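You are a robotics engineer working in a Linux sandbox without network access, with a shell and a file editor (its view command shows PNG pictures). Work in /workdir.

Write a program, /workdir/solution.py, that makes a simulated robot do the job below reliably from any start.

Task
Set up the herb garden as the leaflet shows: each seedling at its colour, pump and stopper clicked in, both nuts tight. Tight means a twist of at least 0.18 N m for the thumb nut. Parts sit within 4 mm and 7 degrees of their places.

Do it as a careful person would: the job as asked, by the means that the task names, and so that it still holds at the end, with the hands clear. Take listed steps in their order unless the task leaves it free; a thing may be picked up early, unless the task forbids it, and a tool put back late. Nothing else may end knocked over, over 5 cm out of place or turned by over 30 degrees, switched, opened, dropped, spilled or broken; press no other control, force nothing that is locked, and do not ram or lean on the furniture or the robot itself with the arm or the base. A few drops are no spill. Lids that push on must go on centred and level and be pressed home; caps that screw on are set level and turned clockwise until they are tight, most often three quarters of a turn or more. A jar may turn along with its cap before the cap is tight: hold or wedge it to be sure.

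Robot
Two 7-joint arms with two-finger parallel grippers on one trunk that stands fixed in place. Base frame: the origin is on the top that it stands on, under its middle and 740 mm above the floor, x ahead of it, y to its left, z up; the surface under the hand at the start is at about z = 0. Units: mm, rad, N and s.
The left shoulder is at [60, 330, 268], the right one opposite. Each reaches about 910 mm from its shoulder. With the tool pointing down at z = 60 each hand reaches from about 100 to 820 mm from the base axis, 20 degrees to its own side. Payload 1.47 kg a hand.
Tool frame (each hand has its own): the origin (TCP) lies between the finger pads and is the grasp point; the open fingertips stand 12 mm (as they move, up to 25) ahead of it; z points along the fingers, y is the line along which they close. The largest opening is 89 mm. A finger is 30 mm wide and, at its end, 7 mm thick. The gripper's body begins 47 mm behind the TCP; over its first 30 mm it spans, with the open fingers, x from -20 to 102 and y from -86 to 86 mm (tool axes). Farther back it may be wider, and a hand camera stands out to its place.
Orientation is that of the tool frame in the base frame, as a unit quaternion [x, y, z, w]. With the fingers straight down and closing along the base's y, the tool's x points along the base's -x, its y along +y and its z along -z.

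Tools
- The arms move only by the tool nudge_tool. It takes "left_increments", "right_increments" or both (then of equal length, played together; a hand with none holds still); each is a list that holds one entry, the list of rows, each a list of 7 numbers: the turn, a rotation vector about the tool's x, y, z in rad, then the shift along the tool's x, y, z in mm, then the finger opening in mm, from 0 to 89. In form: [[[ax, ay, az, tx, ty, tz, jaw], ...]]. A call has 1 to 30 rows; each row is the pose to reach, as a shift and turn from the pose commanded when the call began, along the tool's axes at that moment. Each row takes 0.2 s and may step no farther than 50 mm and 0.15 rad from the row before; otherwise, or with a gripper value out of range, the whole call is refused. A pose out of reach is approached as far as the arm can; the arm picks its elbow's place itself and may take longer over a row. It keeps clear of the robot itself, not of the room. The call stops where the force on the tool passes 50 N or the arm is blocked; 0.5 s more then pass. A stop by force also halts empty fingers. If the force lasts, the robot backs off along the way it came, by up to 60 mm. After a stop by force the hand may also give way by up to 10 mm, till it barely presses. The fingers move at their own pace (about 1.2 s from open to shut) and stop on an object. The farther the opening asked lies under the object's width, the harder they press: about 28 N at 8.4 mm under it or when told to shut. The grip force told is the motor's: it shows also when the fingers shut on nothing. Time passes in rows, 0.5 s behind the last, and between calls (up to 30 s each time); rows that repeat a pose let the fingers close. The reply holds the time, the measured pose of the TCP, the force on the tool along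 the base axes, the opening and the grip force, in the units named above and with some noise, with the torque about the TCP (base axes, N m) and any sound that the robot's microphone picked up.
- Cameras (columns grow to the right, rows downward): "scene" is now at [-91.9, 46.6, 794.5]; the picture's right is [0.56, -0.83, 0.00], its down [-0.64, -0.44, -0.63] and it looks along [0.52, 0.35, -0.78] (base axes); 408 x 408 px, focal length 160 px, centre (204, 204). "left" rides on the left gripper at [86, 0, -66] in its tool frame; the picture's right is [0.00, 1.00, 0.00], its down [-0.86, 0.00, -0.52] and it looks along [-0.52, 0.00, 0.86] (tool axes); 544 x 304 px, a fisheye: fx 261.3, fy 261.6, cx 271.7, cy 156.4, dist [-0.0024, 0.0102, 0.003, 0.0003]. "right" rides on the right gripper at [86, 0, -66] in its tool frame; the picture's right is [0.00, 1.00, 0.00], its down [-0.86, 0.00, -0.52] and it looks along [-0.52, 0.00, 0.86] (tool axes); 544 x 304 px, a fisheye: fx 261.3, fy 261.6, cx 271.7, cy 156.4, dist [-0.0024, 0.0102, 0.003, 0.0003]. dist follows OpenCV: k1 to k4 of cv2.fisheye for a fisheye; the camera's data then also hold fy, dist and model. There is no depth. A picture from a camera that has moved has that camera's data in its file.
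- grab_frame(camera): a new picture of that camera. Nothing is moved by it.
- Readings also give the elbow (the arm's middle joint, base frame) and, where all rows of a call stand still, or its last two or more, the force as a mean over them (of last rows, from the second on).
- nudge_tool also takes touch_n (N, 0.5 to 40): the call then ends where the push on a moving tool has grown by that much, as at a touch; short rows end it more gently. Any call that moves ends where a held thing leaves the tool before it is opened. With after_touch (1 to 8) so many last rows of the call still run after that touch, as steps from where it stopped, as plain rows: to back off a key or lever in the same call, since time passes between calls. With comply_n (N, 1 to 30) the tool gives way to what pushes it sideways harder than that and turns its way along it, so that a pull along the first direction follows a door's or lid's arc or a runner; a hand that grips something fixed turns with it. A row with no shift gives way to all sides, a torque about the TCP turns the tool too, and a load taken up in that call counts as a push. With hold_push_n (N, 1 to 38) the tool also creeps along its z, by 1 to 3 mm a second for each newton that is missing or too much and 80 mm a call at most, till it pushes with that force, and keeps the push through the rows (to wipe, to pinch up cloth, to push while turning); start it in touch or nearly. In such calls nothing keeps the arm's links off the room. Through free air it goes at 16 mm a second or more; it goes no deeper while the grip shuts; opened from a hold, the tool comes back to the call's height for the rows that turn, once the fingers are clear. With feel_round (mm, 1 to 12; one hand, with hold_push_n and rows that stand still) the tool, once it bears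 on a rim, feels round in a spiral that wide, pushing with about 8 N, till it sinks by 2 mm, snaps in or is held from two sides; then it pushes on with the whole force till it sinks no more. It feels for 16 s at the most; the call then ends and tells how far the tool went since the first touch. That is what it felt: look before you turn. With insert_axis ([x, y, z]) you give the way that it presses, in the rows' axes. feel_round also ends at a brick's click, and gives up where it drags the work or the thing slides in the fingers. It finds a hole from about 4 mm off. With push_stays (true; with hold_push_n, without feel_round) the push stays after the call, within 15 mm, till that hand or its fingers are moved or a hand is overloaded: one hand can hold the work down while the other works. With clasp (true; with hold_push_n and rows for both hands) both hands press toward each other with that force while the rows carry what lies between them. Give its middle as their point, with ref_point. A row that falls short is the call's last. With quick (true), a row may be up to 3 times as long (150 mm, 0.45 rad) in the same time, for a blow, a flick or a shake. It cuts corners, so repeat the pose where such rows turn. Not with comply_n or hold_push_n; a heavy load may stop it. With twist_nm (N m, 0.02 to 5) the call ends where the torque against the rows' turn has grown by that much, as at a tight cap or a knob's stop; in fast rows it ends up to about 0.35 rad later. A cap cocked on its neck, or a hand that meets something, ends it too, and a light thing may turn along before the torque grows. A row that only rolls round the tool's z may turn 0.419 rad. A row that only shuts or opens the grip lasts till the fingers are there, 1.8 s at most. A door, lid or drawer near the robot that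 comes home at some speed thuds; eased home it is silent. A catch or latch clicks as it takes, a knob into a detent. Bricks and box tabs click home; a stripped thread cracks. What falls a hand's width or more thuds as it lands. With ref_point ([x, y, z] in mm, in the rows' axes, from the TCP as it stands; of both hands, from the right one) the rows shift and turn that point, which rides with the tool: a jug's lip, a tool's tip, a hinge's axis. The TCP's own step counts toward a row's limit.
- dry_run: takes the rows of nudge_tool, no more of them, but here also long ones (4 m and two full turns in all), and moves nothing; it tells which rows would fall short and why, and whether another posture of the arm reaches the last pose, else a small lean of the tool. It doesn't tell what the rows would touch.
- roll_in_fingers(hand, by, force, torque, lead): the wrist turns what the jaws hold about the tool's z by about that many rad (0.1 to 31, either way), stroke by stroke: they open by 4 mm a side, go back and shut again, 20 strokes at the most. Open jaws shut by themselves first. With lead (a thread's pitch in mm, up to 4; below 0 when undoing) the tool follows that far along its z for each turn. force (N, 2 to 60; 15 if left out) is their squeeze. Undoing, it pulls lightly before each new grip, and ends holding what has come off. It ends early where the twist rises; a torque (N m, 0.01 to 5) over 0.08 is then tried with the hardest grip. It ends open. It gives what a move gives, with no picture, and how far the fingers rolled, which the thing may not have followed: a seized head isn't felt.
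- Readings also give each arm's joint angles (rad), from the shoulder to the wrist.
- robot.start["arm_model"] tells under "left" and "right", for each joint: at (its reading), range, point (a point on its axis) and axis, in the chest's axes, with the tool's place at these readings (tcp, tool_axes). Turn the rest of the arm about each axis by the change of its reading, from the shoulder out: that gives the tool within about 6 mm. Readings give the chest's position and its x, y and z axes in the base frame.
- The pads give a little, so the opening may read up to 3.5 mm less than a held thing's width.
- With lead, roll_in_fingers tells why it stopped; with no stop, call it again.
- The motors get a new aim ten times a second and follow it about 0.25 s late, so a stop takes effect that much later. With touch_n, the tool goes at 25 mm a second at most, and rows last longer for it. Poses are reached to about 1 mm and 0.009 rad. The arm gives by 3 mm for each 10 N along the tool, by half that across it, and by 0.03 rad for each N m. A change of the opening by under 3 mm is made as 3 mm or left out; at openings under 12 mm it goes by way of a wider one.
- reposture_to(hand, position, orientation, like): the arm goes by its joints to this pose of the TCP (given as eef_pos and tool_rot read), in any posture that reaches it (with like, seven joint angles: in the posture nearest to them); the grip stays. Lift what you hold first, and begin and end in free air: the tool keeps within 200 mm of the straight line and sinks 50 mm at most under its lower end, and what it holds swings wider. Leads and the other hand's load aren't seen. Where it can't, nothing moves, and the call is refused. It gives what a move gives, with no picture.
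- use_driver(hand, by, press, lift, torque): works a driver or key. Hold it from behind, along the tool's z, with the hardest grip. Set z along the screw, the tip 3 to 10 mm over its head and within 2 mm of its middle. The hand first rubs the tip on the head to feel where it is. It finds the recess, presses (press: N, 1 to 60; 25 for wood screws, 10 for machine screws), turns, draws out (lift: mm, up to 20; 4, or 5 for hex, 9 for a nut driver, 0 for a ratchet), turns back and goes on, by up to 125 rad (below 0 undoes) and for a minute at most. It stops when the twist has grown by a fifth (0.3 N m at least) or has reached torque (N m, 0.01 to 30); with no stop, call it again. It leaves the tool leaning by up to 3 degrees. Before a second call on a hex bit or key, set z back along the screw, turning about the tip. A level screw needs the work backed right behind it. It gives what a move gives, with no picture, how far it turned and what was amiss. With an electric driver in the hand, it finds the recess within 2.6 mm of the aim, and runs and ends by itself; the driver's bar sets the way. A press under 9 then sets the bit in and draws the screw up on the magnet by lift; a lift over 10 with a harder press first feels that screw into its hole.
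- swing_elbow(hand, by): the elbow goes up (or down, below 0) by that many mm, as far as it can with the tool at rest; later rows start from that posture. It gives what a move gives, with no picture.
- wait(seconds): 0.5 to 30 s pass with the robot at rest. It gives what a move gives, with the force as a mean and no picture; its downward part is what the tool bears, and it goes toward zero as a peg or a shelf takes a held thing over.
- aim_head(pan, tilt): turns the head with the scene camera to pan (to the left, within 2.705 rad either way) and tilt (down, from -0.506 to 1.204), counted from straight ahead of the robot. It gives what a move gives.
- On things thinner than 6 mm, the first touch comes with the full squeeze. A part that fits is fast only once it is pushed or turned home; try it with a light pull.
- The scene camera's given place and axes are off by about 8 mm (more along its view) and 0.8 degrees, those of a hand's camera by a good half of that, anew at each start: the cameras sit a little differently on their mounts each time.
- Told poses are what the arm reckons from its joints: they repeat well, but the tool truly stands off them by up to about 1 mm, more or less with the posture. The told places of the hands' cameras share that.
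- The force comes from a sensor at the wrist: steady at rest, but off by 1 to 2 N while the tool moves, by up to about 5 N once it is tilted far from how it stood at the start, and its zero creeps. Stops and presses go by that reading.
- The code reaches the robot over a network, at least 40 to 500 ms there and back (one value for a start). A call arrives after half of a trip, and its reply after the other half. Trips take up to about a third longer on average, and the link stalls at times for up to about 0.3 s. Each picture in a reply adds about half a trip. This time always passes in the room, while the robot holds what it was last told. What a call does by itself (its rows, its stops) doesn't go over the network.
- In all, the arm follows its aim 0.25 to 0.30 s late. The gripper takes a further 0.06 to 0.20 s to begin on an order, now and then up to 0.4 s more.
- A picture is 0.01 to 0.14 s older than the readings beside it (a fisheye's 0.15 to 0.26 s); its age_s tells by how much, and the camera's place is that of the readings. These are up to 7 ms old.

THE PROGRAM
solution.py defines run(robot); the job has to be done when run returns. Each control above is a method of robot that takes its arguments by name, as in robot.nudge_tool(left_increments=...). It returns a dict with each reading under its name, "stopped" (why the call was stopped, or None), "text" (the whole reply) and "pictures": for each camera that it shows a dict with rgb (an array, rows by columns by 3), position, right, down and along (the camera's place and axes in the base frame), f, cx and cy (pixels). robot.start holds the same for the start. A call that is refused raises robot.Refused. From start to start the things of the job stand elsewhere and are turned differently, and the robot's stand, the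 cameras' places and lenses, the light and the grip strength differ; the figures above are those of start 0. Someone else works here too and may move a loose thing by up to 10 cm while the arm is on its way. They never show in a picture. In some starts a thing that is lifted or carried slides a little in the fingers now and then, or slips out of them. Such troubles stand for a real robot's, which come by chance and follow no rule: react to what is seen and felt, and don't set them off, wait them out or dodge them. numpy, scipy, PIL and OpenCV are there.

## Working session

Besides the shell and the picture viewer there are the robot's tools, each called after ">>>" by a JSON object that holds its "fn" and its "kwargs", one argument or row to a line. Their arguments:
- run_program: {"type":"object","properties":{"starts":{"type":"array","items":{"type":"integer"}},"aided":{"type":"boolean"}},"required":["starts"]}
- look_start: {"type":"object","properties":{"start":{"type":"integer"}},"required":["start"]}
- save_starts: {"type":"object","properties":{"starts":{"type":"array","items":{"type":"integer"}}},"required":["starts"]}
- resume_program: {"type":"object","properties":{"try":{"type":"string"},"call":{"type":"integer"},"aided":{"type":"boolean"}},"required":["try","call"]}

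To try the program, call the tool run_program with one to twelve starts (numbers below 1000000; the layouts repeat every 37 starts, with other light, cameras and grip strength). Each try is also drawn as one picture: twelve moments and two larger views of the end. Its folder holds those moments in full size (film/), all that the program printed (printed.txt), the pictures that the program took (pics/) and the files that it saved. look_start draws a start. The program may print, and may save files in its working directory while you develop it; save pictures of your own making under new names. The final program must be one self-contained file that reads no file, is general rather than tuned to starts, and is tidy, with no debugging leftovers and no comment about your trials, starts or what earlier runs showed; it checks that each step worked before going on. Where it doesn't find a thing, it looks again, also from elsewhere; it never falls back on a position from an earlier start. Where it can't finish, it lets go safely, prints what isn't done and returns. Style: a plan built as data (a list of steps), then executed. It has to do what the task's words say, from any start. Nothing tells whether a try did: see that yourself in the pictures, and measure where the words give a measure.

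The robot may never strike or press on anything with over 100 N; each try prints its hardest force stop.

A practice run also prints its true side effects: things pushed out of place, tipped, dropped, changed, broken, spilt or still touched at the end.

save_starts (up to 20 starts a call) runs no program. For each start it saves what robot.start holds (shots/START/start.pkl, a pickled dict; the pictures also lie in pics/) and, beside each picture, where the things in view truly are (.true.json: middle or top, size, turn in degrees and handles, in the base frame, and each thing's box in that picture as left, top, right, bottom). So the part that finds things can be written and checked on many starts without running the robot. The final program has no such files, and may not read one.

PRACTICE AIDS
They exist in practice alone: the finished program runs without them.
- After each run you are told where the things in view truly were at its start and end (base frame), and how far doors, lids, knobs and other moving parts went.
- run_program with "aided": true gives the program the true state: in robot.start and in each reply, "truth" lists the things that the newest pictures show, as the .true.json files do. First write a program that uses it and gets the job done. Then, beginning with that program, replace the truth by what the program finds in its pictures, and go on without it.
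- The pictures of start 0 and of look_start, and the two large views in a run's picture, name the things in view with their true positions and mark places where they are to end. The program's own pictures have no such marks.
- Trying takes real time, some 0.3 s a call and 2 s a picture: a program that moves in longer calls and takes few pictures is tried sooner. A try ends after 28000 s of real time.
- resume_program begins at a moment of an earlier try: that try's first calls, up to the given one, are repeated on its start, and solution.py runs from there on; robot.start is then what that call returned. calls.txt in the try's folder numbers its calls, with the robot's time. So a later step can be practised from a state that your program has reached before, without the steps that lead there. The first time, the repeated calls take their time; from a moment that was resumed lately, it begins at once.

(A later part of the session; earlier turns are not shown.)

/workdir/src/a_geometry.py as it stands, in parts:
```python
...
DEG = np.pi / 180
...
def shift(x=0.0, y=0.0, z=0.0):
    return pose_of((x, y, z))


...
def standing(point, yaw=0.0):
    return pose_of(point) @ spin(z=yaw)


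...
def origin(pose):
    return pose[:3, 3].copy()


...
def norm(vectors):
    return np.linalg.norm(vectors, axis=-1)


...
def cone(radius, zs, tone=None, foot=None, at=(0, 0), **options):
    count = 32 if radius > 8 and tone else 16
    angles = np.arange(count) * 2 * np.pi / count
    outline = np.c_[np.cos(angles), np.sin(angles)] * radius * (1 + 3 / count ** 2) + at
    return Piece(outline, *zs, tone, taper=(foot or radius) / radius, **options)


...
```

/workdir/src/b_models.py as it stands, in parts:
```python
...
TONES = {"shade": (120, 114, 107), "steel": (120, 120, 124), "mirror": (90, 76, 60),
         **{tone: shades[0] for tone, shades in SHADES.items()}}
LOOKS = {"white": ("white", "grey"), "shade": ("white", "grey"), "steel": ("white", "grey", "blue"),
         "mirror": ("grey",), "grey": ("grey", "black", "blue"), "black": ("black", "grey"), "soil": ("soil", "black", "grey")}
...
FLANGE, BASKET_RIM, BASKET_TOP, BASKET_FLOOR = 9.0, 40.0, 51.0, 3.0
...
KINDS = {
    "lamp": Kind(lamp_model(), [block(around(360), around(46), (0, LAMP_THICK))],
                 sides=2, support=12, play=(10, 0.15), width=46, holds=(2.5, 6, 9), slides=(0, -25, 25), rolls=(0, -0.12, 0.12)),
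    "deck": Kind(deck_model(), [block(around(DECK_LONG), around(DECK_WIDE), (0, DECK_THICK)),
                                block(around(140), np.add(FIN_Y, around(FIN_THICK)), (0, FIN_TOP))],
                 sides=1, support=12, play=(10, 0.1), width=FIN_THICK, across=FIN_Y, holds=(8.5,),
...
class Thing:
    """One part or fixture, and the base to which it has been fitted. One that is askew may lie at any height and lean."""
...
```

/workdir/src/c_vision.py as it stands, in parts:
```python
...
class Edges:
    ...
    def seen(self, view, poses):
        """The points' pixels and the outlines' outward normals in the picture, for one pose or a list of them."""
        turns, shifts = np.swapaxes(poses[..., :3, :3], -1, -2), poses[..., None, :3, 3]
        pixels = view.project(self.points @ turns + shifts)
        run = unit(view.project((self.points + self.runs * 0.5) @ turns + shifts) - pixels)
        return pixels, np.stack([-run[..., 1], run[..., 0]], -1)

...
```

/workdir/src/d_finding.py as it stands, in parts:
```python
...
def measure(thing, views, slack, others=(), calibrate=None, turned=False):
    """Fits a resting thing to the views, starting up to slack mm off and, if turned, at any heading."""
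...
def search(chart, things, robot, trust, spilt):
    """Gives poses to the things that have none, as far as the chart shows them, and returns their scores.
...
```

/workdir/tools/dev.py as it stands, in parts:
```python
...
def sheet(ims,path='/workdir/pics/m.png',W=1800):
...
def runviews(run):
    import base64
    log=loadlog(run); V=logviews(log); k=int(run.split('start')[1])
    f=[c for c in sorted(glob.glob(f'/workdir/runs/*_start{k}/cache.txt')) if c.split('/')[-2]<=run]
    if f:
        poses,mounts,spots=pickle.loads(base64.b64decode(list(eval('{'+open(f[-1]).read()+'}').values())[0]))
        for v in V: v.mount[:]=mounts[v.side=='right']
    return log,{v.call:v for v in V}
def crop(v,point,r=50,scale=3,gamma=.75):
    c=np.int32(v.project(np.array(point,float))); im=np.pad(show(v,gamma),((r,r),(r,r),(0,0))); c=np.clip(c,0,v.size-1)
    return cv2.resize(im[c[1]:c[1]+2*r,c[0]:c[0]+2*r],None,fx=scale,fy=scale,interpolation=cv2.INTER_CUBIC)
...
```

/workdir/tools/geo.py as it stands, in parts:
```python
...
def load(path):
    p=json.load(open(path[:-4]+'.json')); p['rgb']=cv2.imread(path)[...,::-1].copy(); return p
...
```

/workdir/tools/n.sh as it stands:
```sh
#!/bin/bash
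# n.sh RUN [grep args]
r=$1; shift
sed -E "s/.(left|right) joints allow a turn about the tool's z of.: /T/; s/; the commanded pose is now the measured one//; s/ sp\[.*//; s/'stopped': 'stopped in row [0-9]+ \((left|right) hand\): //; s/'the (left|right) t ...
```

```bash
cd /workdir; cat tools/dev.py; cat dev/chaos.py; cat tools/t.py; ls surveys | head -80; ls runs | tail -50; cat tools/ev2.py
```

```text
import glob,sys,pickle,json,os
for _f in sorted(glob.glob('/workdir/src/*.py')): exec(compile(open(_f).read(),_f,'exec'))
np.set_printoptions(suppress=True,precision=2,linewidth=200)
CAM_AT=None
def loadpic(path):
    p=json.load(open(path[:-4]+'.json')); p['rgb']=cv2.imread(path)[...,::-1].copy(); return p
def mount_of():
    return pose_of((86,0,-66),np.array([[0,1,0],[-0.8559,0,-0.5171],[-0.5171,0,0.8559]]).T)
def loadview(path,mount,opening=89):
    p=loadpic(path); v=View(p,mount=mount); v.tool=v.told@inverse(mount_of()); v.screens=[(finger_pieces(opening),v.tool)]; return v
def draw(view,items,scale=3,crop=True,gamma=0.7,others=(),pad=15):
    im=cv2.resize((255*(np.clip(view.rgb,0,255)/255)**gamma).astype(np.uint8)[...,::-1],None,fx=scale,fy=scale,interpolation=cv2.INTER_CUBIC); allp=[]
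    for pieces,pose in items:
        e=visible_edges(pieces,pose,view,others)
        if not len(e.points): continue
        px,n=e.seen(view,pose); f,_,t=find_edges(view,e,pose,2); allp.append(px)
        for a,b,w in zip(px,f,t):
            good=w*np.exp(-.5*norm(a-b)**2)>0.4
            cv2.circle(im,tuple(np.int32((a+0.5)*scale*16-8)),16,(255,255,0) if good else (0,0,255),-1,cv2.LINE_AA,4)
    if crop and allp:
        a=np.vstack(allp); lo=np.maximum(a.min(0)-pad,0)*scale; hi=(a.max(0)+pad)*scale
        im=im[int(lo[1]):int(hi[1]),int(lo[0]):int(hi[0])]
    return im
def sheet(ims,path='/workdir/pics/m.png',W=1800):
    rows=[];cur=[];w=0
    for im in ims:
        im=im[:,:W]
        if w+im.shape[1]>W: rows.append(cur);cur=[];w=0
        cur.append(im);w+=im.shape[1]+2
    rows.append(cur); out=[]
    for r in rows:
        H=max(i.shape[0] for i in r); x=np.hstack([np.pad(i,((0,H-i.shape[0]+2),(0,2),(0,0))) for i in r]); out.append(np.pad(x,((0,0),(0,max(0,W+4-x.shape[1])),(0,0)))[:,:W+4])
    cv2.imwrite(path,np.vstack(out))
def say(n,f): print(n,origin(f.pose),'yaw %.2f lean %.2f q %.2f n %d'%(heading(f.pose)/DEG,lean(f.pose)/DEG,f.quality,f.count),f.spread*[1,1,1,57,57,57])
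def loadlog(run):
    log=pickle.load(open(f'/workdir/runs/{run}/log.pkl','rb'))
    for n,kw,r in log:
        for p in r['pictures'].values(): p['rgb']=cv2.imdecode(np.frombuffer(p['rgb'],np.uint8),1)
    return log
def logviews(log):
    link=type('L',(),{})(); link.readings=dict(log[0][2]); hands={s:Hand(link,s) for s in('left','right')}; out=[]
    for s in hands: hands[s].view(log[0][2]['pictures'][s])
    for i,(n,kw,r) in enumerate(log):
        link.readings.update(r)
        if n=='grab_frame' and kw['camera'] in hands:
            v=hands[kw['camera']].view(r['pictures'][kw['camera']]); v.side=kw['camera']; v.call=i; v.readings=dict(link.readings); out.append(v)
    return out
def show(v,gamma=.75): return (255*(np.clip(v.rgb,0,255)/255)**gamma).astype(np.uint8)[...,::-1].copy()
NAMES={'tank':'tank','planting deck':'deck','grow lamp':'lamp','post':'post','pump':'pump','stopper':'stopper','basket':'basket','nut':'nut','basil':'basil','thyme':'thyme','mint':'mint','sage':'sage'}
def truths(k):
    T_={}
    for f in glob.glob(f'/workdir/shots/{k%37}/pics/*.true.json'):
        j=json.load(open(f))
        for t in (j if isinstance(j,list) else j.get('things',[])): T_[t['name'],tuple(t['centre'])]=t
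    out=[]
    for t in T_.values():
        for a,b in NAMES.items():
            if a in t['name']:
                c=np.array(t['centre']); P=standing(c,t['yaw']*DEG); h=KINDS[b].height
                if b=='pump' and t['tilt']>45: P=P@spin(y=-np.pi/2)
                out.append((b,P@shift(z=-h/2),t))
    return out
def tri(*obs):
    A=np.zeros((3,3));b=np.zeros(3)
    for v,p in obs:
        r=v.rays(np.array(p,float)); M=np.eye(3)-np.outer(r,r); A+=M; b+=M@origin(v.pose)
    return np.linalg.solve(A,b)
def wallof(log):
    st=log[0][2]; p=st['pictures']; link=type('L',(),{})(); link.readings=dict(st)
    sc=View(p['scene'],gains=white_balance(p['scene']))
    return find_wall([sc]+[Hand(link,s).view(p[s]) for s in('left','right')]), sc.onto(sc.centre,0.)
def runviews(run):
    import base64
    log=loadlog(run); V=logviews(log); k=int(run.split('start')[1])
    f=[c for c in sorted(glob.glob(f'/workdir/runs/*_start{k}/cache.txt')) if c.split('/')[-2]<=run]
    if f:
        poses,mounts,spots=pickle.loads(base64.b64decode(list(eval('{'+open(f[-1]).read()+'}').values())[0]))
        for v in V: v.mount[:]=mounts[v.side=='right']
    return log,{v.call:v for v in V}
def crop(v,point,r=50,scale=3,gamma=.75):
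    c=np.int32(v.project(np.array(point,float))); im=np.pad(show(v,gamma),((r,r),(r,r),(0,0))); c=np.clip(c,0,v.size-1)
    return cv2.resize(im[c[1]:c[1]+2*r,c[0]:c[0]+2*r],None,fx=scale,fy=scale,interpolation=cv2.INTER_CUBIC)
def cached_bench(k):
    import base64
    exec(open('/workdir/tools/fake.py').read(),globals())
    f=sorted(glob.glob(f'/workdir/runs/*_start{k}/cache.txt'))[-1]
    poses,mounts,spots=pickle.loads(base64.b64decode(list(eval('{'+open(f).read()+'}').values())[0]))[:3]
    b=Bench(Fake(k%37)); b.unexplored=[]; b.spots=spots.astype(float)
    for t,p in zip(b.things,poses): t.pose=p
    return b
def loadsurvey(run):
    n,log=pickle.load(open(f'/workdir/surveys/{run}.pkl','rb'))
    for _,kw,r in log:
        for p in r['pictures'].values(): p['rgb']=cv2.imdecode(np.frombuffer(p['rgb'],np.uint8),1)
    V=logviews(log); return log,V[:n],V[n:]
import zlib
_rng=[None]; _left={}
_reposture=Hand.reposture
def _rep(self,pose,posture):
    _reposture(self,pose,posture)
    L=self.link
    if _rng[0] is None:
        _rng[0]=np.random.default_rng(zlib.crc32(str(L.robot.start['right_eef_pos']).encode())+SEED)
        _left.update({n:1 for n in _rng[0].choice(VICTIMS,DROPS,replace=False)})
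    if self.load and _left.get(self.load.name) and _rng[0].random()<0.6:
        _left[self.load.name]-=1; o=self.opening
        self.opening=self.width+12; self.nudge([self.pose]*3); self.opening=o; self.nudge([self.pose]*8)
        note('CHAOS',self.load.name,origin(self.pose)); print('chaos',self.load.name,origin(self.pose).round())
        raise Trouble('the held thing left the tool')
Hand.reposture=_rep
VICTIMS=['pump','stopper','basket','basil','sage','post','nut']; DROPS=3; SEED=0
exec(open('/workdir/tools/dev.py').read()); exec(open('/workdir/tools/fake.py').read())
os.chdir('/tmp'); exec(open('/workdir/dev/notes.py').read()); import time,traceback
Hand.look=lambda s:type('V',(),{'screens':[0],'mount':s.mount,'tool':s.pose})()
measure=lambda thing,*a,**k:Fit(thing.pose,1,1,np.zeros(6)); fit_model=lambda m,p,*a,**k:Fit(p,1,1,np.zeros(6)); Hand.holds=lambda s,k:True; sweep=lambda m,p,*a,**k:p
measure_held=lambda k,p,*a:(Fit(p,1,1,np.zeros(6)),)*2
right_way_round=lambda t,v:t.pose
Hand.lower=lambda s,p,st:(s.move(p),0)[1]
for k in map(int,sys.argv[1:]):
    b=cached_bench(k)
    Fake.roll_in_fingers=lambda s,**k:s.reply(stopped='the twist rose to the torque')
    _r=Fake.reply; Fake.reply=lambda s,**k:_r(s,heard='snap',**k)
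    w=Worker(b)
    for step in PLAN:
        t=time.time(); f=Fitting(w,step); persist(f.attempt,f.recover)
        print(step.part,b.link.calls,round(time.time()-t,1),end='; ')
    w.stand_down(); print()
014_start37.pkl
014_start51.pkl
014_start57.pkl
014_start64.pkl
014_start71.pkl
015_start23.pkl
015_start6.pkl
016_start2.pkl
016_start23.pkl
016_start3.pkl
016_start6.pkl
018_start10.pkl
018_start15.pkl
018_start18.pkl
018_start6.pkl
021_start1.pkl
021_start3.pkl
021_start5.pkl
known_10_018.pk
known_15_018.pk
known_18_018.pk
known_1_021.pk
known_23_015.pk
known_23_016.pk
known_2_016.pk
known_37_014.pk
known_3_016.pk
known_3_021.pk
known_51_014.pk
known_57_014.pk
known_5_021.pk
known_64_014.pk
known_6_015.pk
known_6_016.pk
known_6_018.pk
known_71_014.pk
loads.pk
023_start15
023_start18
023_start4
023_start7
024_start11
024_start12
024_start13
024_start14
024_start8
024_start9
025_start1
025_start12
025_start4
025_start6
025_start8
025_start9
026_start0
026_start10
026_start16
026_start17
026_start19
026_start2
027_start16
027_start20
027_start21
027_start22
027_start23
027_start24
028_start0
029_start25
029_start26
029_start27
029_start28
029_start29
029_start30
030_start21
030_start23
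030_start27
030_start31
030_start32
030_start33
031_start0
031_start33
031_start6
032_start1
032_start23
032_start27
032_start34
032_start35
032_start36
# margins of the chart scores: true place against the best false one
exec(open('/workdir/tools/dev.py').read()); exec(open('/workdir/tools/fake.py').read()); import time,resource
cv2.setNumThreads(1)
part,N=int(sys.argv[1]),int(sys.argv[2])
VAR={'old':'BANDK=1e3;RIM=lambda e,rim,mean:((1 - mean(e, rim)) / 2) ** 3'}
exec(open('/tmp/var.py').read())
res={}
for f in sorted(glob.glob('/workdir/surveys/*start*.pkl'))[part::2]:
    run=os.path.basename(f)[:-4]; k=int(run.split('start')[1]); log,V,_=loadsurvey(run)
    f=Fake(k%37); f.start=log[0][2]; b=Bench(f); T=truths(k)
    barred = HEAD_POLE + [solid for hand in b.hands for solid in hand.arm.column()]
    trust=lambda p:1/(1+(abs(carry(inverse(b.wall),p)[1]-b.middle-100)/700)**4)
    kn=f'/workdir/surveys/known_{k}_{run[:3]}.pk'
    if not os.path.exists(kn):
        search(Chart(V,b.wall,*b.area,4.0),b.things,barred,trust); P=[]
        for n,kind in KINDS.items():
            tt=[Q for c,Q,_ in T if c==n]; ff=[t.pose for t in b.named(n) if t.pose is not None]
            ff=[F for F in ff if all(norm((carry(F,(0,0,kind.height/2))-carry(Q,(0,0,kind.height/2)))[:2])>20 for Q in tt)]
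            P+=[(n,Q) for Q in (tt+ff)[:kind.count]]
        pickle.dump(P,open(kn,'wb'))
    P=pickle.load(open(kn,'rb')); ch=Chart(V[:N],b.wall,*b.area,4.0); taken=list(barred)
    for n,kind in KINDS.items():
        mine=[Thing(n,Q) for c,Q in P if c==n]
        if kind.reach<40:
          for name,code in VAR.items():
            exec(code); ch.findings.clear()
            G=[(s,Thing(n,p).middle) for rest in [shift(z=kind.support),*map(kind.fallen,kind.tilts)] for s,p in ch.peaks(kind,rest)]
            G=[(s*trust(m),m) for s,m in G if all(x.distance(m*(1,1,0)+UP)>8 for x in taken)]
            tr=min(max([s for s,m in G if norm((m-t.middle)[:2])<16]+[0.01]) for t in mine)
            fa=max([(s,tuple(m[:2].round())) for s,m in G if all(norm((m-t.middle)[:2])>30 for t in mine)]+[(0.01,())])
            res[name,n,run]=(tr,*fa)
        for t in mine:
            ch.claim(kind,t.pose); taken+=[p.placed(shift(z=-t.pose[2,3])@t.pose) for p in kind.hull]
pickle.dump(res,open(f'/tmp/res{part}.pk','wb'))
```

```bash
cd /workdir; tools/n.sh 032_start27 | grep -n -B6 -A8 TROUBLE | cut -c1-190 | head -150
```

```text
74- 222   456 STEP basket
75- 222   456 pick basket left c1.8 pitch 20 at [299.6 -74.7 0.0]
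76- 227   466 locate basket q0.60 n112 [-2.2 -2.4 0.0] at [297.4 -77.1 0.0] T[-0.4 0.1 0.5]t0
77- 227   466 locate sage q0.56 n100 [-1.5 -0.4 0.2] at [247.7 -4.3 3.8] T[0.3 -0.7 0.2]t0
78- 227   466 locate basket q0.96 n101 [-2.4 -2.1 0.0] at [207.1 -87.0 0.0] T[-0.1 0.0 0.5]t0
79- 229   470 locate basket q0.02 n164 [-0.8 0.7 0.0] at [296.6 -76.4 0.0] T[-19.6 -77.6 0.5]t0
80: 229   470 TROUBLE the basket is not where it was
81- 259   518 locate basket q0.81 n246 [-0.4 1.5 0.0] at [276.9 -153.1 0.0] T[0.1 -0.9 0.5]t0
82- 259   518 pick basket left c1.9 pitch 10 at [276.9 -153.1 0.0]
83- 278   553 locate basket q0.90 n88 [-0.1 -1.5 0.0] at [276.8 -154.6 0.0] T[0.2 0.6 0.5]t0
84- 278   553 locate basket q0.90 n87 [0.0 -0.8 0.0] at [207.1 -87.9 0.0] T[-0.1 0.9 0.5]t0
85- 280   557 locate basket q0.89 n127 [-0.2 -0.2 0.0] at [276.6 -154.8 0.0] T[0.4 0.8 0.5]t0
86- 283   564 gripped left p[275.9 -157.4 67.1] F[-0.3 -0.1 0.6] M[0.00 -0.02 -0.01] w48.1 g18.6 off[-0.2 -0.6 0.3] 
87- 289   575 locate deck q0.67 n521 [0.4 0.4 0.0][0.0 0.0 -0.1] at [236.6 401.9 60.0] T[-0.6 -0.9 0.0]t0
88- 291   578 locate deck q0.65 n542 [0.0 0.1 0.0] at [236.6 401.8 60.0] T[-0.6 -0.8 0.0]t0
89- 299   592 locate deck q0.64 n496 [0.1 0.1 0.0] at [236.7 401.7 60.0] T[-0.7 -0.7 0.0]t0
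90- 299   592 locate basket q0.36 n88 [-3.5 -4.7 0.0] at [233.9 438.0 26.0] T[4.1 3.0 0.5]t0
91- 305   600 locate deck q0.63 n1444 [-0.0 -0.1 0.0] at [236.6 401.7 60.0] T[-0.6 -0.7 0.0]t0
92- 305   600 locate basket q0.34 n259 [-4.4 3.1 0.0] at [234.9 445.8 26.0] T[3.1 -4.8 0.5]t0
93- 305   600 locate basket q0.48 n108 [1.7 16.9 -3.2][24.4 -5.5 0.9] at [244.3 457.6 22.8] T[-1.4 -7.0 6.1]t0
94: 305   600 TROUBLE the basket is not where it was
95- 314   614 locate basket q0.48 n175 [-0.3 -2.5 4.1][-4.3 -3.4 2.4] at [242.7 453.9 25.4] T[1.2 -5.4 3.0]t0
96- 314   614 pick basket left c4.4 pitch 30 at [242.7 453.9 25.4]
97- 318   619 locate basket q0.44 n76 [-0.6 1.1 -0.3] at [242.4 455.2 25.4] T[1.5 -6.6 3.0]t0
98- 320   624 locate basket q0.39 n88 [0.6 -1.0 0.2] at [242.8 454.0 25.4] T[1.2 -5.5 3.0]t0
99- 323   630 gripped left p[230.6 438.4 91.9] F[1.1 -2.8 2.8] M[-0.09 -0.13 0.00] w48.1 g16.2 off[0.2 0.6 0.4] 
100- 329   639 locate deck q0.38 n548 [-2.9 -1.3 0.0][0.0 0.0 0.5] at [235.3 404.6 60.0] T[-0.3 -0.6 0.0]t0
101- 331   642 locate deck q0.38 n498 [0.3 -0.1 0.0][0.0 0.0 0.1] at [235.3 404.3 60.0] T[-0.3 -0.3 0.0]t0
102- 334   648 touched left p[243.7 443.5 126.4] F[0.6 -1.0 0.1] M[0.06 0.03 -0.03] w48.1 g16.6 off[0.6 0.8 20.8] 
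103: 335   650 TROUBLE the basket does not go in
104- 337   651 locate deck q0.40 n552 [-0.3 -0.0 0.0][0.0 0.0 -0.1] at [235.2 404.5 60.0] T[-0.2 -0.5 0.0]t0
105- 339   654 locate deck q0.38 n495 [0.0 0.1 0.0][0.0 0.0 0.1] at [235.3 404.5 60.0] T[-0.3 -0.5 0.0]t0
106- 342   659 touched left p[243.6 443.4 126.0] F[0.2 -0.8 -0.3] M[0.10 0.04 -0.06] w48.1 g16.0 off[0.4 0.5 20.4] 
107: 343   662 TROUBLE the basket does not go in
108- 352   675 lowered left p[86.2 475.7 68.1] F[-1.0 0.1 -0.1] M[-0.05 -0.12 0.08] w48.1 g16.7 off[0.5 0.5 -4.0] 
109- 355   680 pick basket left c1.9 pitch 10 at [207.1 -87.9 0.0]
110- 362   693 locate basket q0.96 n88 [-0.3 0.7 0.0] at [206.9 -87.2 0.0] T[0.1 0.2 0.5]t0
111- 362   693 locate sage q0.71 n102 [0.2 -0.9 0.5] at [247.9 -5.2 4.3] T[0.1 0.2 -0.3]t0
112- 364   698 locate basket q0.90 n128 [0.0 -0.3 0.0] at [206.9 -87.4 0.0] T[0.1 0.4 0.5]t0
113- 367   704 gripped left p[209.1 -88.2 66.8] F[0.1 -0.4 0.1] M[0.07 0.02 -0.01] w47.5 g18.4 off[0.4 0.3 0.0] 
114- 373   717 locate deck q0.63 n522 [0.3 0.1 0.0][0.0 0.0 -0.3] at [235.4 404.2 60.0] T[-0.4 -0.2 0.0]t0
115- 375   720 locate deck q0.66 n539 [0.0 0.5 0.0] at [235.9 404.2 60.0] T[-0.9 -0.2 0.0]t0
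--
118- 389   741 locate deck q0.63 n1444 [-0.1 -0.1 0.0] at [235.6 404.2 60.0] T[-0.6 -0.2 0.0]t0
119- 389   741 locate basket q0.35 n258 [-4.4 3.4 0.0] at [233.7 448.6 26.0] T[3.3 -4.6 0.5]t0
120- 389   741 locate basket q0.33 n256 [5.6 18.0 9.8][11.0 -11.0 0.1] at [247.1 460.3 35.8] T[-4.2 -12.8 -8.4]t0
121- 389   741 STEP basket
122- 389   741 pick basket left c2.7 pitch 30 at [84.0 468.8 0.0]
123- 393   749 locate basket q0.07 n89 [6.8 -18.2 0.0] at [90.8 450.6 0.0] T[6.2 36.4 -5.5]t77
124: 393   749 TROUBLE the basket is not where it was
125- 409   776 locate basket q0.86 n288 [0.1 0.8 -0.5][0.7 0.0 0.2] at [88.8 463.6 14.3] T[0.1 -0.0 -0.0]t77
126- 409   776 pick basket left c3.6 pitch 30 at [-7.2 123.0 0.0]
127- 417   792 locate basket q0.94 n114 [0.5 -0.9 0.0] at [-6.7 122.1 0.0] T[-0.3 -0.1 0.5]t0
128- 419   796 locate basket q0.91 n175 [-0.1 0.1 0.0] at [-6.8 122.3 0.0] T[-0.2 -0.3 0.5]t0
129- 422   802 gripped left p[-12.8 123.1 68.8] F[-0.8 0.5 0.2] M[-0.09 -0.09 -0.04] w47.2 g18.4 off[-0.2 -0.7 -0.1] 
130- 431   817 locate deck q0.38 n465 [-0.2 -0.9 0.0][0.0 0.0 0.1] at [234.6 404.4 60.0] T[0.4 -0.4 0.0]t0
131- 433   819 locate deck q0.34 n437 [0.1 0.7 0.0][0.0 0.0 0.1] at [235.3 404.3 60.0] T[-0.3 -0.3 0.0]t0
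132- 441   833 locate deck q0.52 n395 [0.2 -0.2 0.0][0.0 0.0 -0.1] at [235.2 404.1 60.0] T[-0.2 -0.1 0.0]t0
--
250- 736  1535 locate nut q0.65 n106 [-2.0 -0.2 0.0] at [234.8 567.5 210.0] T[0.2 -0.5 -0.5]t0
251- 736  1535 STEP nut
252- 736  1535 pick nut right c0.6 pitch 10 at [291.5 179.1 0.0]
253- 751  1567 locate nut q0.71 n93 [-1.4 1.9 0.0] at [290.1 181.0 0.0] T[0.9 -2.0 0.5]t0
254- 753  1571 locate nut q0.68 n129 [0.2 -0.4 0.0] at [290.3 180.6 0.0] T[0.7 -1.6 0.5]t0
255- 756  1578 gripped right p[293.1 179.8 30.5] F[0.3 0.5 -1.0] M[-0.07 0.08 0.02] w27.2 g25.3 off[0.6 -0.2 -0.1] 
256: 759  1585 TROUBLE stopped (right hand): the held thing left the tool
257- 791  1639 locate nut q0.73 n238 [1.2 -2.3 0.0] at [350.1 165.9 0.0] T[-0.1 0.1 0.5]t0
258- 791  1639 pick nut right c0.1 pitch 0 at [350.1 165.9 0.0]
259- 811  1674 locate nut q0.74 n89 [-1.4 1.6 0.0] at [348.7 167.4 0.0] T[1.3 -1.4 0.5]t0
260- 813  1679 locate nut q0.65 n126 [0.3 -0.4 0.0] at [349.0 167.0 0.0] T[1.0 -1.0 0.5]t0
261- 816  1685 gripped right p[348.9 166.7 28.4] F[0.4 0.4 -0.8] M[-0.08 0.06 -0.01] w27.2 g23.8 off[-0.1 -0.3 0.0] 
262- 821  1694 locate lamp q0.76 n101 [-2.4 -0.7 0.0][0.0 0.0 0.1] at [234.4 404.9 196.0] T[0.6 -2.9 0.0]t0
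263- 823  1696 locate lamp q0.70 n99 [0.2 -0.3 0.0][0.0 0.0 0.1] at [234.2 404.7 196.0] T[0.8 -2.7 0.0]t0
264- 823  1696 locate stud q0.69 n37 [-0.1 0.1 0.0] at [236.5 240.8 212.0]
```

```bash
cd /workdir; cat > /tmp/a.py <<'E'
exec(open('/workdir/tools/dev.py').read())
log,V=runviews('032_start27')
ks=[k for k in V if 295<k<316]
print(ks)
sheet([crop(V[k],(238,441,66),70,3) for k in ks[:8]])
E
python3 /tmp/a.py; tools/n.sh 032_start27 | grep -E "locate basket.* 26.0\]" | cut -c1-150; for r in 032_start23 032_start34 032_start36 032_start1; do tools/n.sh $r | grep -E "locate basket.* 26.0\]" | cut -c1-150; done
```

```text
[299, 302, 305, 308, 311, 314]
 222   456 locate basket q0.74 n94 [0.3 0.7 0.0] at [237.4 499.5 26.0] T[-0.4 -0.5 0.5]t0
 299   592 locate basket q0.36 n88 [-3.5 -4.7 0.0] at [233.9 438.0 26.0] T[4.1 3.0 0.5]t0
 305   600 locate basket q0.34 n259 [-4.4 3.1 0.0] at [234.9 445.8 26.0] T[3.1 -4.8 0.5]t0
 383   733 locate basket q0.38 n88 [-1.7 -5.0 0.0] at [234.4 439.7 26.0] T[2.6 4.3 0.5]t0
 389   741 locate basket q0.35 n258 [-4.4 3.4 0.0] at [233.7 448.6 26.0] T[3.3 -4.6 0.5]t0
 441   833 locate basket q0.58 n97 [-0.6 1.0 0.0] at [237.4 384.9 26.0] T[-0.4 0.1 0.5]t0
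 467   888 locate basket q0.60 n80 [4.6 -1.8 0.0] at [237.6 327.1 26.0] T[0.4 -0.1 0.5]t0
 473   896 locate basket q0.61 n246 [-0.2 -0.5 0.0] at [237.9 327.1 26.0] T[0.1 -0.1 0.5]t0
 165   302 locate basket q0.89 n93 [-0.8 0.1 0.0] at [29.2 203.4 26.0] T[-0.2 0.6 0.5]t0
 189   343 locate basket q0.73 n97 [-0.3 0.8 0.0] at [86.8 203.7 26.0] T[-0.8 1.3 0.5]t0
 228   413 locate basket q0.81 n91 [-0.8 -0.3 0.0] at [146.2 204.8 26.0] T[-0.2 0.2 0.5]t0
 254   459 locate basket q0.80 n88 [-0.6 0.3 0.0] at [204.1 204.5 26.0] T[-0.1 -0.5 0.5]t0
 256   490 locate basket q0.80 n94 [-0.2 0.8 0.0] at [337.1 424.7 26.0] T[-0.1 -0.7 0.5]t0
 280   530 locate basket q0.65 n94 [-0.1 0.7 0.0] at [373.0 378.7 26.0] T[0.0 0.3 0.5]t0
 313   587 locate basket q0.62 n84 [-0.8 -0.0 0.0] at [407.9 333.9 26.0] T[0.1 -0.9 0.5]t0
 345   646 locate basket q0.58 n94 [-1.2 -0.9 0.0] at [443.9 288.1 26.0] T[0.1 -1.1 0.5]t0
 337   665 locate basket q0.73 n86 [0.7 0.2 0.0] at [284.8 384.7 26.0] T[0.2 1.3 0.5]t0
 373   733 locate basket q0.79 n89 [0.2 -0.3 0.0] at [294.6 328.4 26.0] T[-1.6 0.6 0.5]t0
 398   779 locate basket q0.64 n97 [-0.5 0.7 0.0] at [301.9 270.5 26.0] T[-0.9 0.5 0.5]t0
 422   820 locate basket q0.88 n97 [-1.2 -0.6 0.0] at [310.4 212.1 26.0] T[-0.4 0.9 0.5]t0
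 271   535 locate basket q0.96 n87 [-0.0 -1.6 0.0] at [35.7 174.9 26.0] T[0.3 1.1 0.5]t0
 297   584 locate basket q0.81 n87 [0.1 -0.1 0.0] at [93.1 175.7 26.0] T[-0.1 1.3 0.5]t0
 325   633 locate basket q0.79 n87 [-0.9 0.2 0.0] at [151.2 174.6 26.0] T[-0.2 0.4 0.5]t0
 351   681 locate basket q0.71 n91 [-0.8 -0.6 0.0] at [210.4 175.2 26.0] T[-0.4 0.8 0.5]t0
```

View /workdir/pics/m.png

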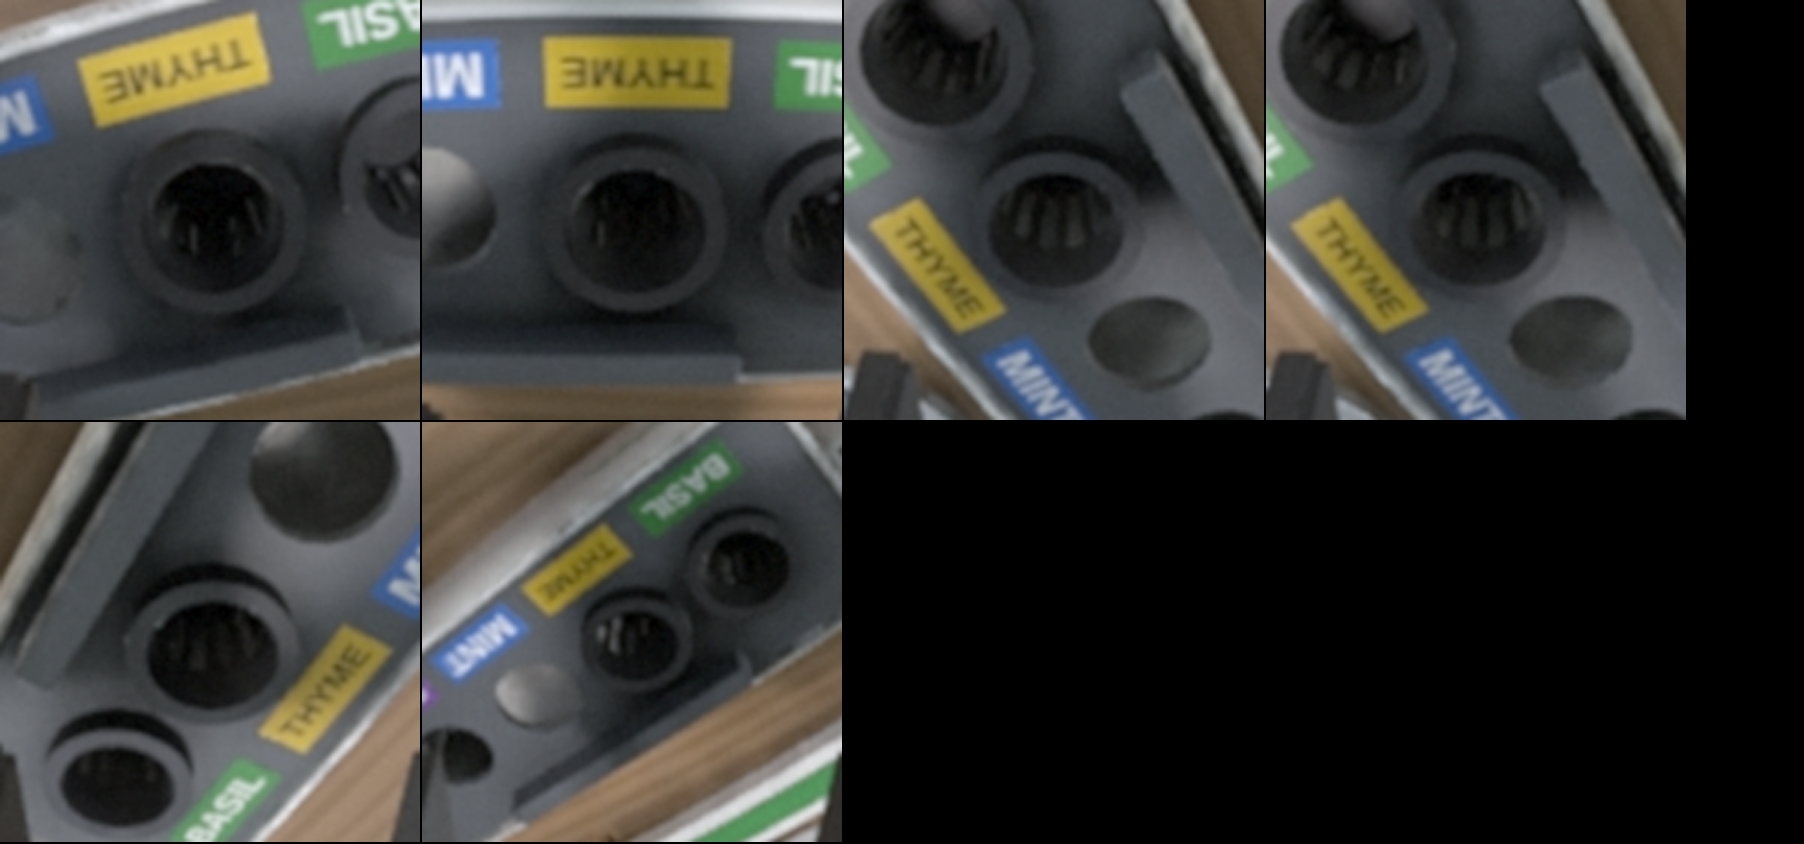

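```bash
cd /workdir; cat > tools/evbasket.py <<'E'
exec(open('/workdir/tools/dev.py').read()); import re
if not os.path.exists('/tmp/bk.pk'):
    D=[]
    for f in sorted(glob.glob('/workdir/runs/0[23]*/notes.txt')):
        run=f.split('/')[-2]
        if run<'026': continue
        L=[l for l in open(f) if re.match(r' *\d+ +\d+ locate basket',l) and ' T[' in l]
        if not L: continue
        log,V=runviews(run); seen=set(); n=0
        for l in L:
            c=int(l.split()[0]); at=np.array(re.search(r' at \[([^\]]*)\]',l).group(1).split(),float)
            if c not in V or (c,round(at[0]/30),round(at[1]/30)) in seen: continue
            seen.add((c,round(at[0]/30),round(at[1]/30)))
            T=V[c].readings['truth']; b=min((t for t in T if 'basket' in t['name']),key=lambda t:norm(np.array(t['centre'][:2])-at[:2]))
            if b['tilt']>3: continue
            seated=abs(b['centre'][2]-52)<2
            if not seated:
                n+=1
                if n%5: continue
            dk=[t for t in T if 'planting deck' in t['name']]; others=[]
            if seated:
                if not dk: continue
                others=[(KINDS['deck'].model,standing([*dk[0]['centre'][:2],60],dk[0]['yaw']*DEG))]
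            v=V[c]; del v.readings; v.rgb=v.rgb.astype(np.float16); V[c]=copy.copy(v); V[c].readings={'truth':T}
            D.append((run,c,seated,v,shift(*b['centre'][:2],26 if seated else 0),others))
        del log,V
    pickle.dump(D,open('/tmp/bk.pk','wb'))
D=pickle.load(open('/tmp/bk.pk','rb'))
for d in D: d[3].rgb=d[3].rgb.astype(np.float32)
print(len(D),sum(d[2] for d in D))
base=list(KINDS['basket'].model)
TONES['pit']=(10,10,10); LOOKS['pit']=('black',)
top=(BASKET_TOP,BASKET_TOP+0.1)
for name,extra_ in {'old':[],'crisp17.5':[cone(17.5,top,'black',crisp=True)],'pit17':[cone(17,top,'pit')],'pit17.7':[cone(17.7,top,'pit')],'pit18.4':[cone(18.4,top,'pit')]}.items():
    KINDS['basket'].model=base+extra_; R={0:[],1:[]}
    for run,c,seated,v,P,others in D:
        t=Thing('basket',shift(0.7,-0.7)@P if seated else shift(4,-3)@P,base=Thing('deck') if seated else None)
        f=measure(t,[v],3 if seated else 14,others); R[seated].append((f.quality,norm(origin(f.pose)-origin(P))))
    for s in R:
        a=np.array(R[s]); print(name,'seated' if s else 'table','q',np.percentile(a[:,0],[0,5,25,50]),'err',np.percentile(a[:,1],[50,90,97,100]))
E
timeout 570 python3 tools/evbasket.py
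```

```text
136 89
old table q [0.6  0.75 0.86 0.9 ] err [0.7  1.51 1.78 2.02]
old seated q [0.39 0.49 0.59 0.71] err [0.86 1.43 3.76 5.12]
crisp17.5 table q [0.64 0.66 0.77 0.82] err [0.72 1.53 1.91 2.05]
crisp17.5 seated q [0.34 0.46 0.61 0.68] err [0.8  1.45 1.64 2.66]
pit17 table q [0.55 0.61 0.67 0.71] err [0.71 1.53 1.96 2.07]
pit17 seated q [0.33 0.42 0.52 0.6 ] err [0.81 1.42 1.67 1.74]
pit17.7 table q [0.7  0.73 0.79 0.86] err [0.73 1.5  1.83 2.05]
pit17.7 seated q [0.41 0.55 0.67 0.73] err [0.87 1.44 1.58 2.71]
pit18.4 table q [0.69 0.76 0.84 0.86] err [0.68 1.39 1.69 1.92]
pit18.4 seated q [0.37 0.59 0.68 0.77] err [0.78 1.35 1.59 2.12]
```

```bash
cd /workdir; sed -i "s/^for name,extra_ in .*/for name,extra_ in {'pit18.1':[cone(18.1,top,'pit')],'pit18.7':[cone(18.7,top,'pit')]}.items():/" tools/evbasket.py; timeout 570 python3 tools/evbasket.py; tools/n.sh 032_start23 | grep -n -B7 -A6 TROUBLE | cut -c1-190 | head -80
```

```text
136 89
pit18.1 table q [0.72 0.77 0.85 0.89] err [0.7  1.39 1.75 1.97]
pit18.1 seated q [0.39 0.58 0.7  0.78] err [0.79 1.34 1.56 2.1 ]
pit18.7 table q [0.62 0.71 0.79 0.81] err [0.73 1.45 1.65 1.93]
pit18.7 seated q [0.35 0.53 0.61 0.71] err [0.81 1.34 1.6  2.2 ]
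164- 501   899 locate tank q0.88 n283 [-0.5 1.4 0.0][0.0 0.0 -0.2] at [127.0 203.0 -0.0] T[-0.0 -1.0 0.0]t0
165- 501   899 pick lamp left c4.4 pitch 30 at [442.6 200.1 9.9]
166- 517   927 locate lamp q0.86 n202 [-8.4 -3.3 10.2][-5.0 2.3 0.6] at [441.1 191.6 20.4] T[1.1 8.7 -8.7]t19
167- 519   931 locate lamp q0.79 n238 [5.5 4.5 -9.6][5.2 -2.4 -0.7] at [441.7 196.9 9.7] T[-0.1 3.9 1.7]t19
168- 522   938 gripped left p[429.5 192.5 42.0] F[0.4 -0.5 0.2] M[-0.02 0.11 0.07] w46.0 g25.9 off[-0.5 0.7 0.7] 
169- 529   951 load lamp q0.06 n216 [0.1 -0.2 -0.0][-0.0 -0.1 0.0] T[4.0 -0.7 6.1]t16
170- 529   951 load lamp q0.65 n191 [4.3 -0.3 7.8][-4.0 -14.9 0.7] T[4.0 -0.7 6.1]t16
171: 530   952 TROUBLE the left hand met something at [134. 200. 297.]
172: 531   953 TROUBLE the left hand met something at [134. 200. 298.]
173- 538   964 load lamp q0.39 n207 [-0.2 -1.0 0.0][0.0 0.7 -0.0] T[1.2 -0.6 -0.3]t2
174- 538   964 load lamp q0.47 n204 [4.0 -3.0 3.1][-7.7 0.8 0.0] T[1.2 -0.6 -0.3]t2
175- 539   966 lowered left p[178.1 661.0 51.4] F[0.1 -0.2 -1.2] M[0.02 -0.10 -0.01] w46.0 g26.1 off[-0.5 -0.0 20.2] 
176- 544   972 load lamp q0.27 n202 [0.0 -0.3 0.0][0.0 0.1 -0.0] T[2.0 -0.1 -1.1]t7
177- 544   972 load lamp q0.62 n233 [0.2 -1.0 0.1][-5.3 7.3 -0.1] T[2.0 -0.1 -1.1]t7
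178- 548   980 lowered left p[117.9 663.9 31.9] F[0.1 -0.3 -0.4] M[0.02 -0.22 -0.07] w46.0 g26.2 off[-0.4 1.3 1.6] 
--
189- 585  1064 felt left p[128.1 199.0 236.2] F[0.5 -0.7 -1.8] M[0.06 0.00 0.00] w46.0 g27.5 off {SANK', T[5.411, -1.92], went: [-6.0, 1.8, -5.5], 'stopped in row 2 (left hand)': 'it sank an
190- 586  1065 lowered left p[128.3 198.8 236.2] F[0.1 -0.5 -0.6] M[0.05 -0.05 -0.03] w46.0 g27.9 off[0.2 -0.2 7.5] 
191- 591  1073 locate tank q0.87 n73 [-2.1 -2.1 0.0][0.0 0.0 -1.0] at [124.7 200.1 -0.0] T[-0.7 -0.1 0.0]t0
192- 591  1073 locate lamp q0.36 n224 [1.3 1.4 0.0][0.0 0.0 0.9] at [123.5 198.7 196.0] T[-0.5 -0.7 15.0]t5
193- 597  1080 locate tank q0.77 n354 [0.7 -0.2 0.0][0.0 0.0 0.2] at [125.5 199.9 -0.0] T[-1.5 0.1 0.0]t0
194- 597  1080 locate lamp q0.30 n836 [1.7 1.6 0.0][0.0 0.0 0.9] at [123.7 198.3 196.0] T[-0.7 -1.3 15.0]t5
195- 597  1080 locate lamp q0.78 n840 [2.2 2.7 13.5][-0.9 -4.6 1.2] at [123.2 197.2 209.5] T[-0.9 -0.1 1.5]t5
196: 597  1080 TROUBLE the lamp is not where it was
197- 608  1094 locate lamp q0.90 n899 [0.0 -0.1 -0.5][-0.0 -0.1 0.1] at [123.1 197.3 209.0] T[-0.8 -0.1 2.0]t5
198- 608  1094 pick lamp right c2.5 pitch 10 at [123.1 197.3 209.0]
199- 627  1127 locate lamp q0.87 n236 [-6.6 5.0 4.6][-11.3 2.2 2.2] at [130.2 192.2 212.9] T[-2.6 -0.5 -3.7]t13
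200- 629  1132 locate lamp q0.82 n253 [0.4 0.6 -2.0][-0.2 -0.3 -0.1] at [129.7 192.1 210.9] T[-2.2 -0.4 -1.7]t13
201- 632  1138 gripped right p[158.1 187.2 237.5] F[0.6 -0.1 -0.7] M[0.05 0.12 0.01] w46.0 g24.6 off[-0.2 -0.1 0.7] 
202- 636  1144 load lamp q0.62 n153 [0.2 -0.1 0.2][0.0 -0.4 0.0] T[1.9 0.9 -2.1]t2
```

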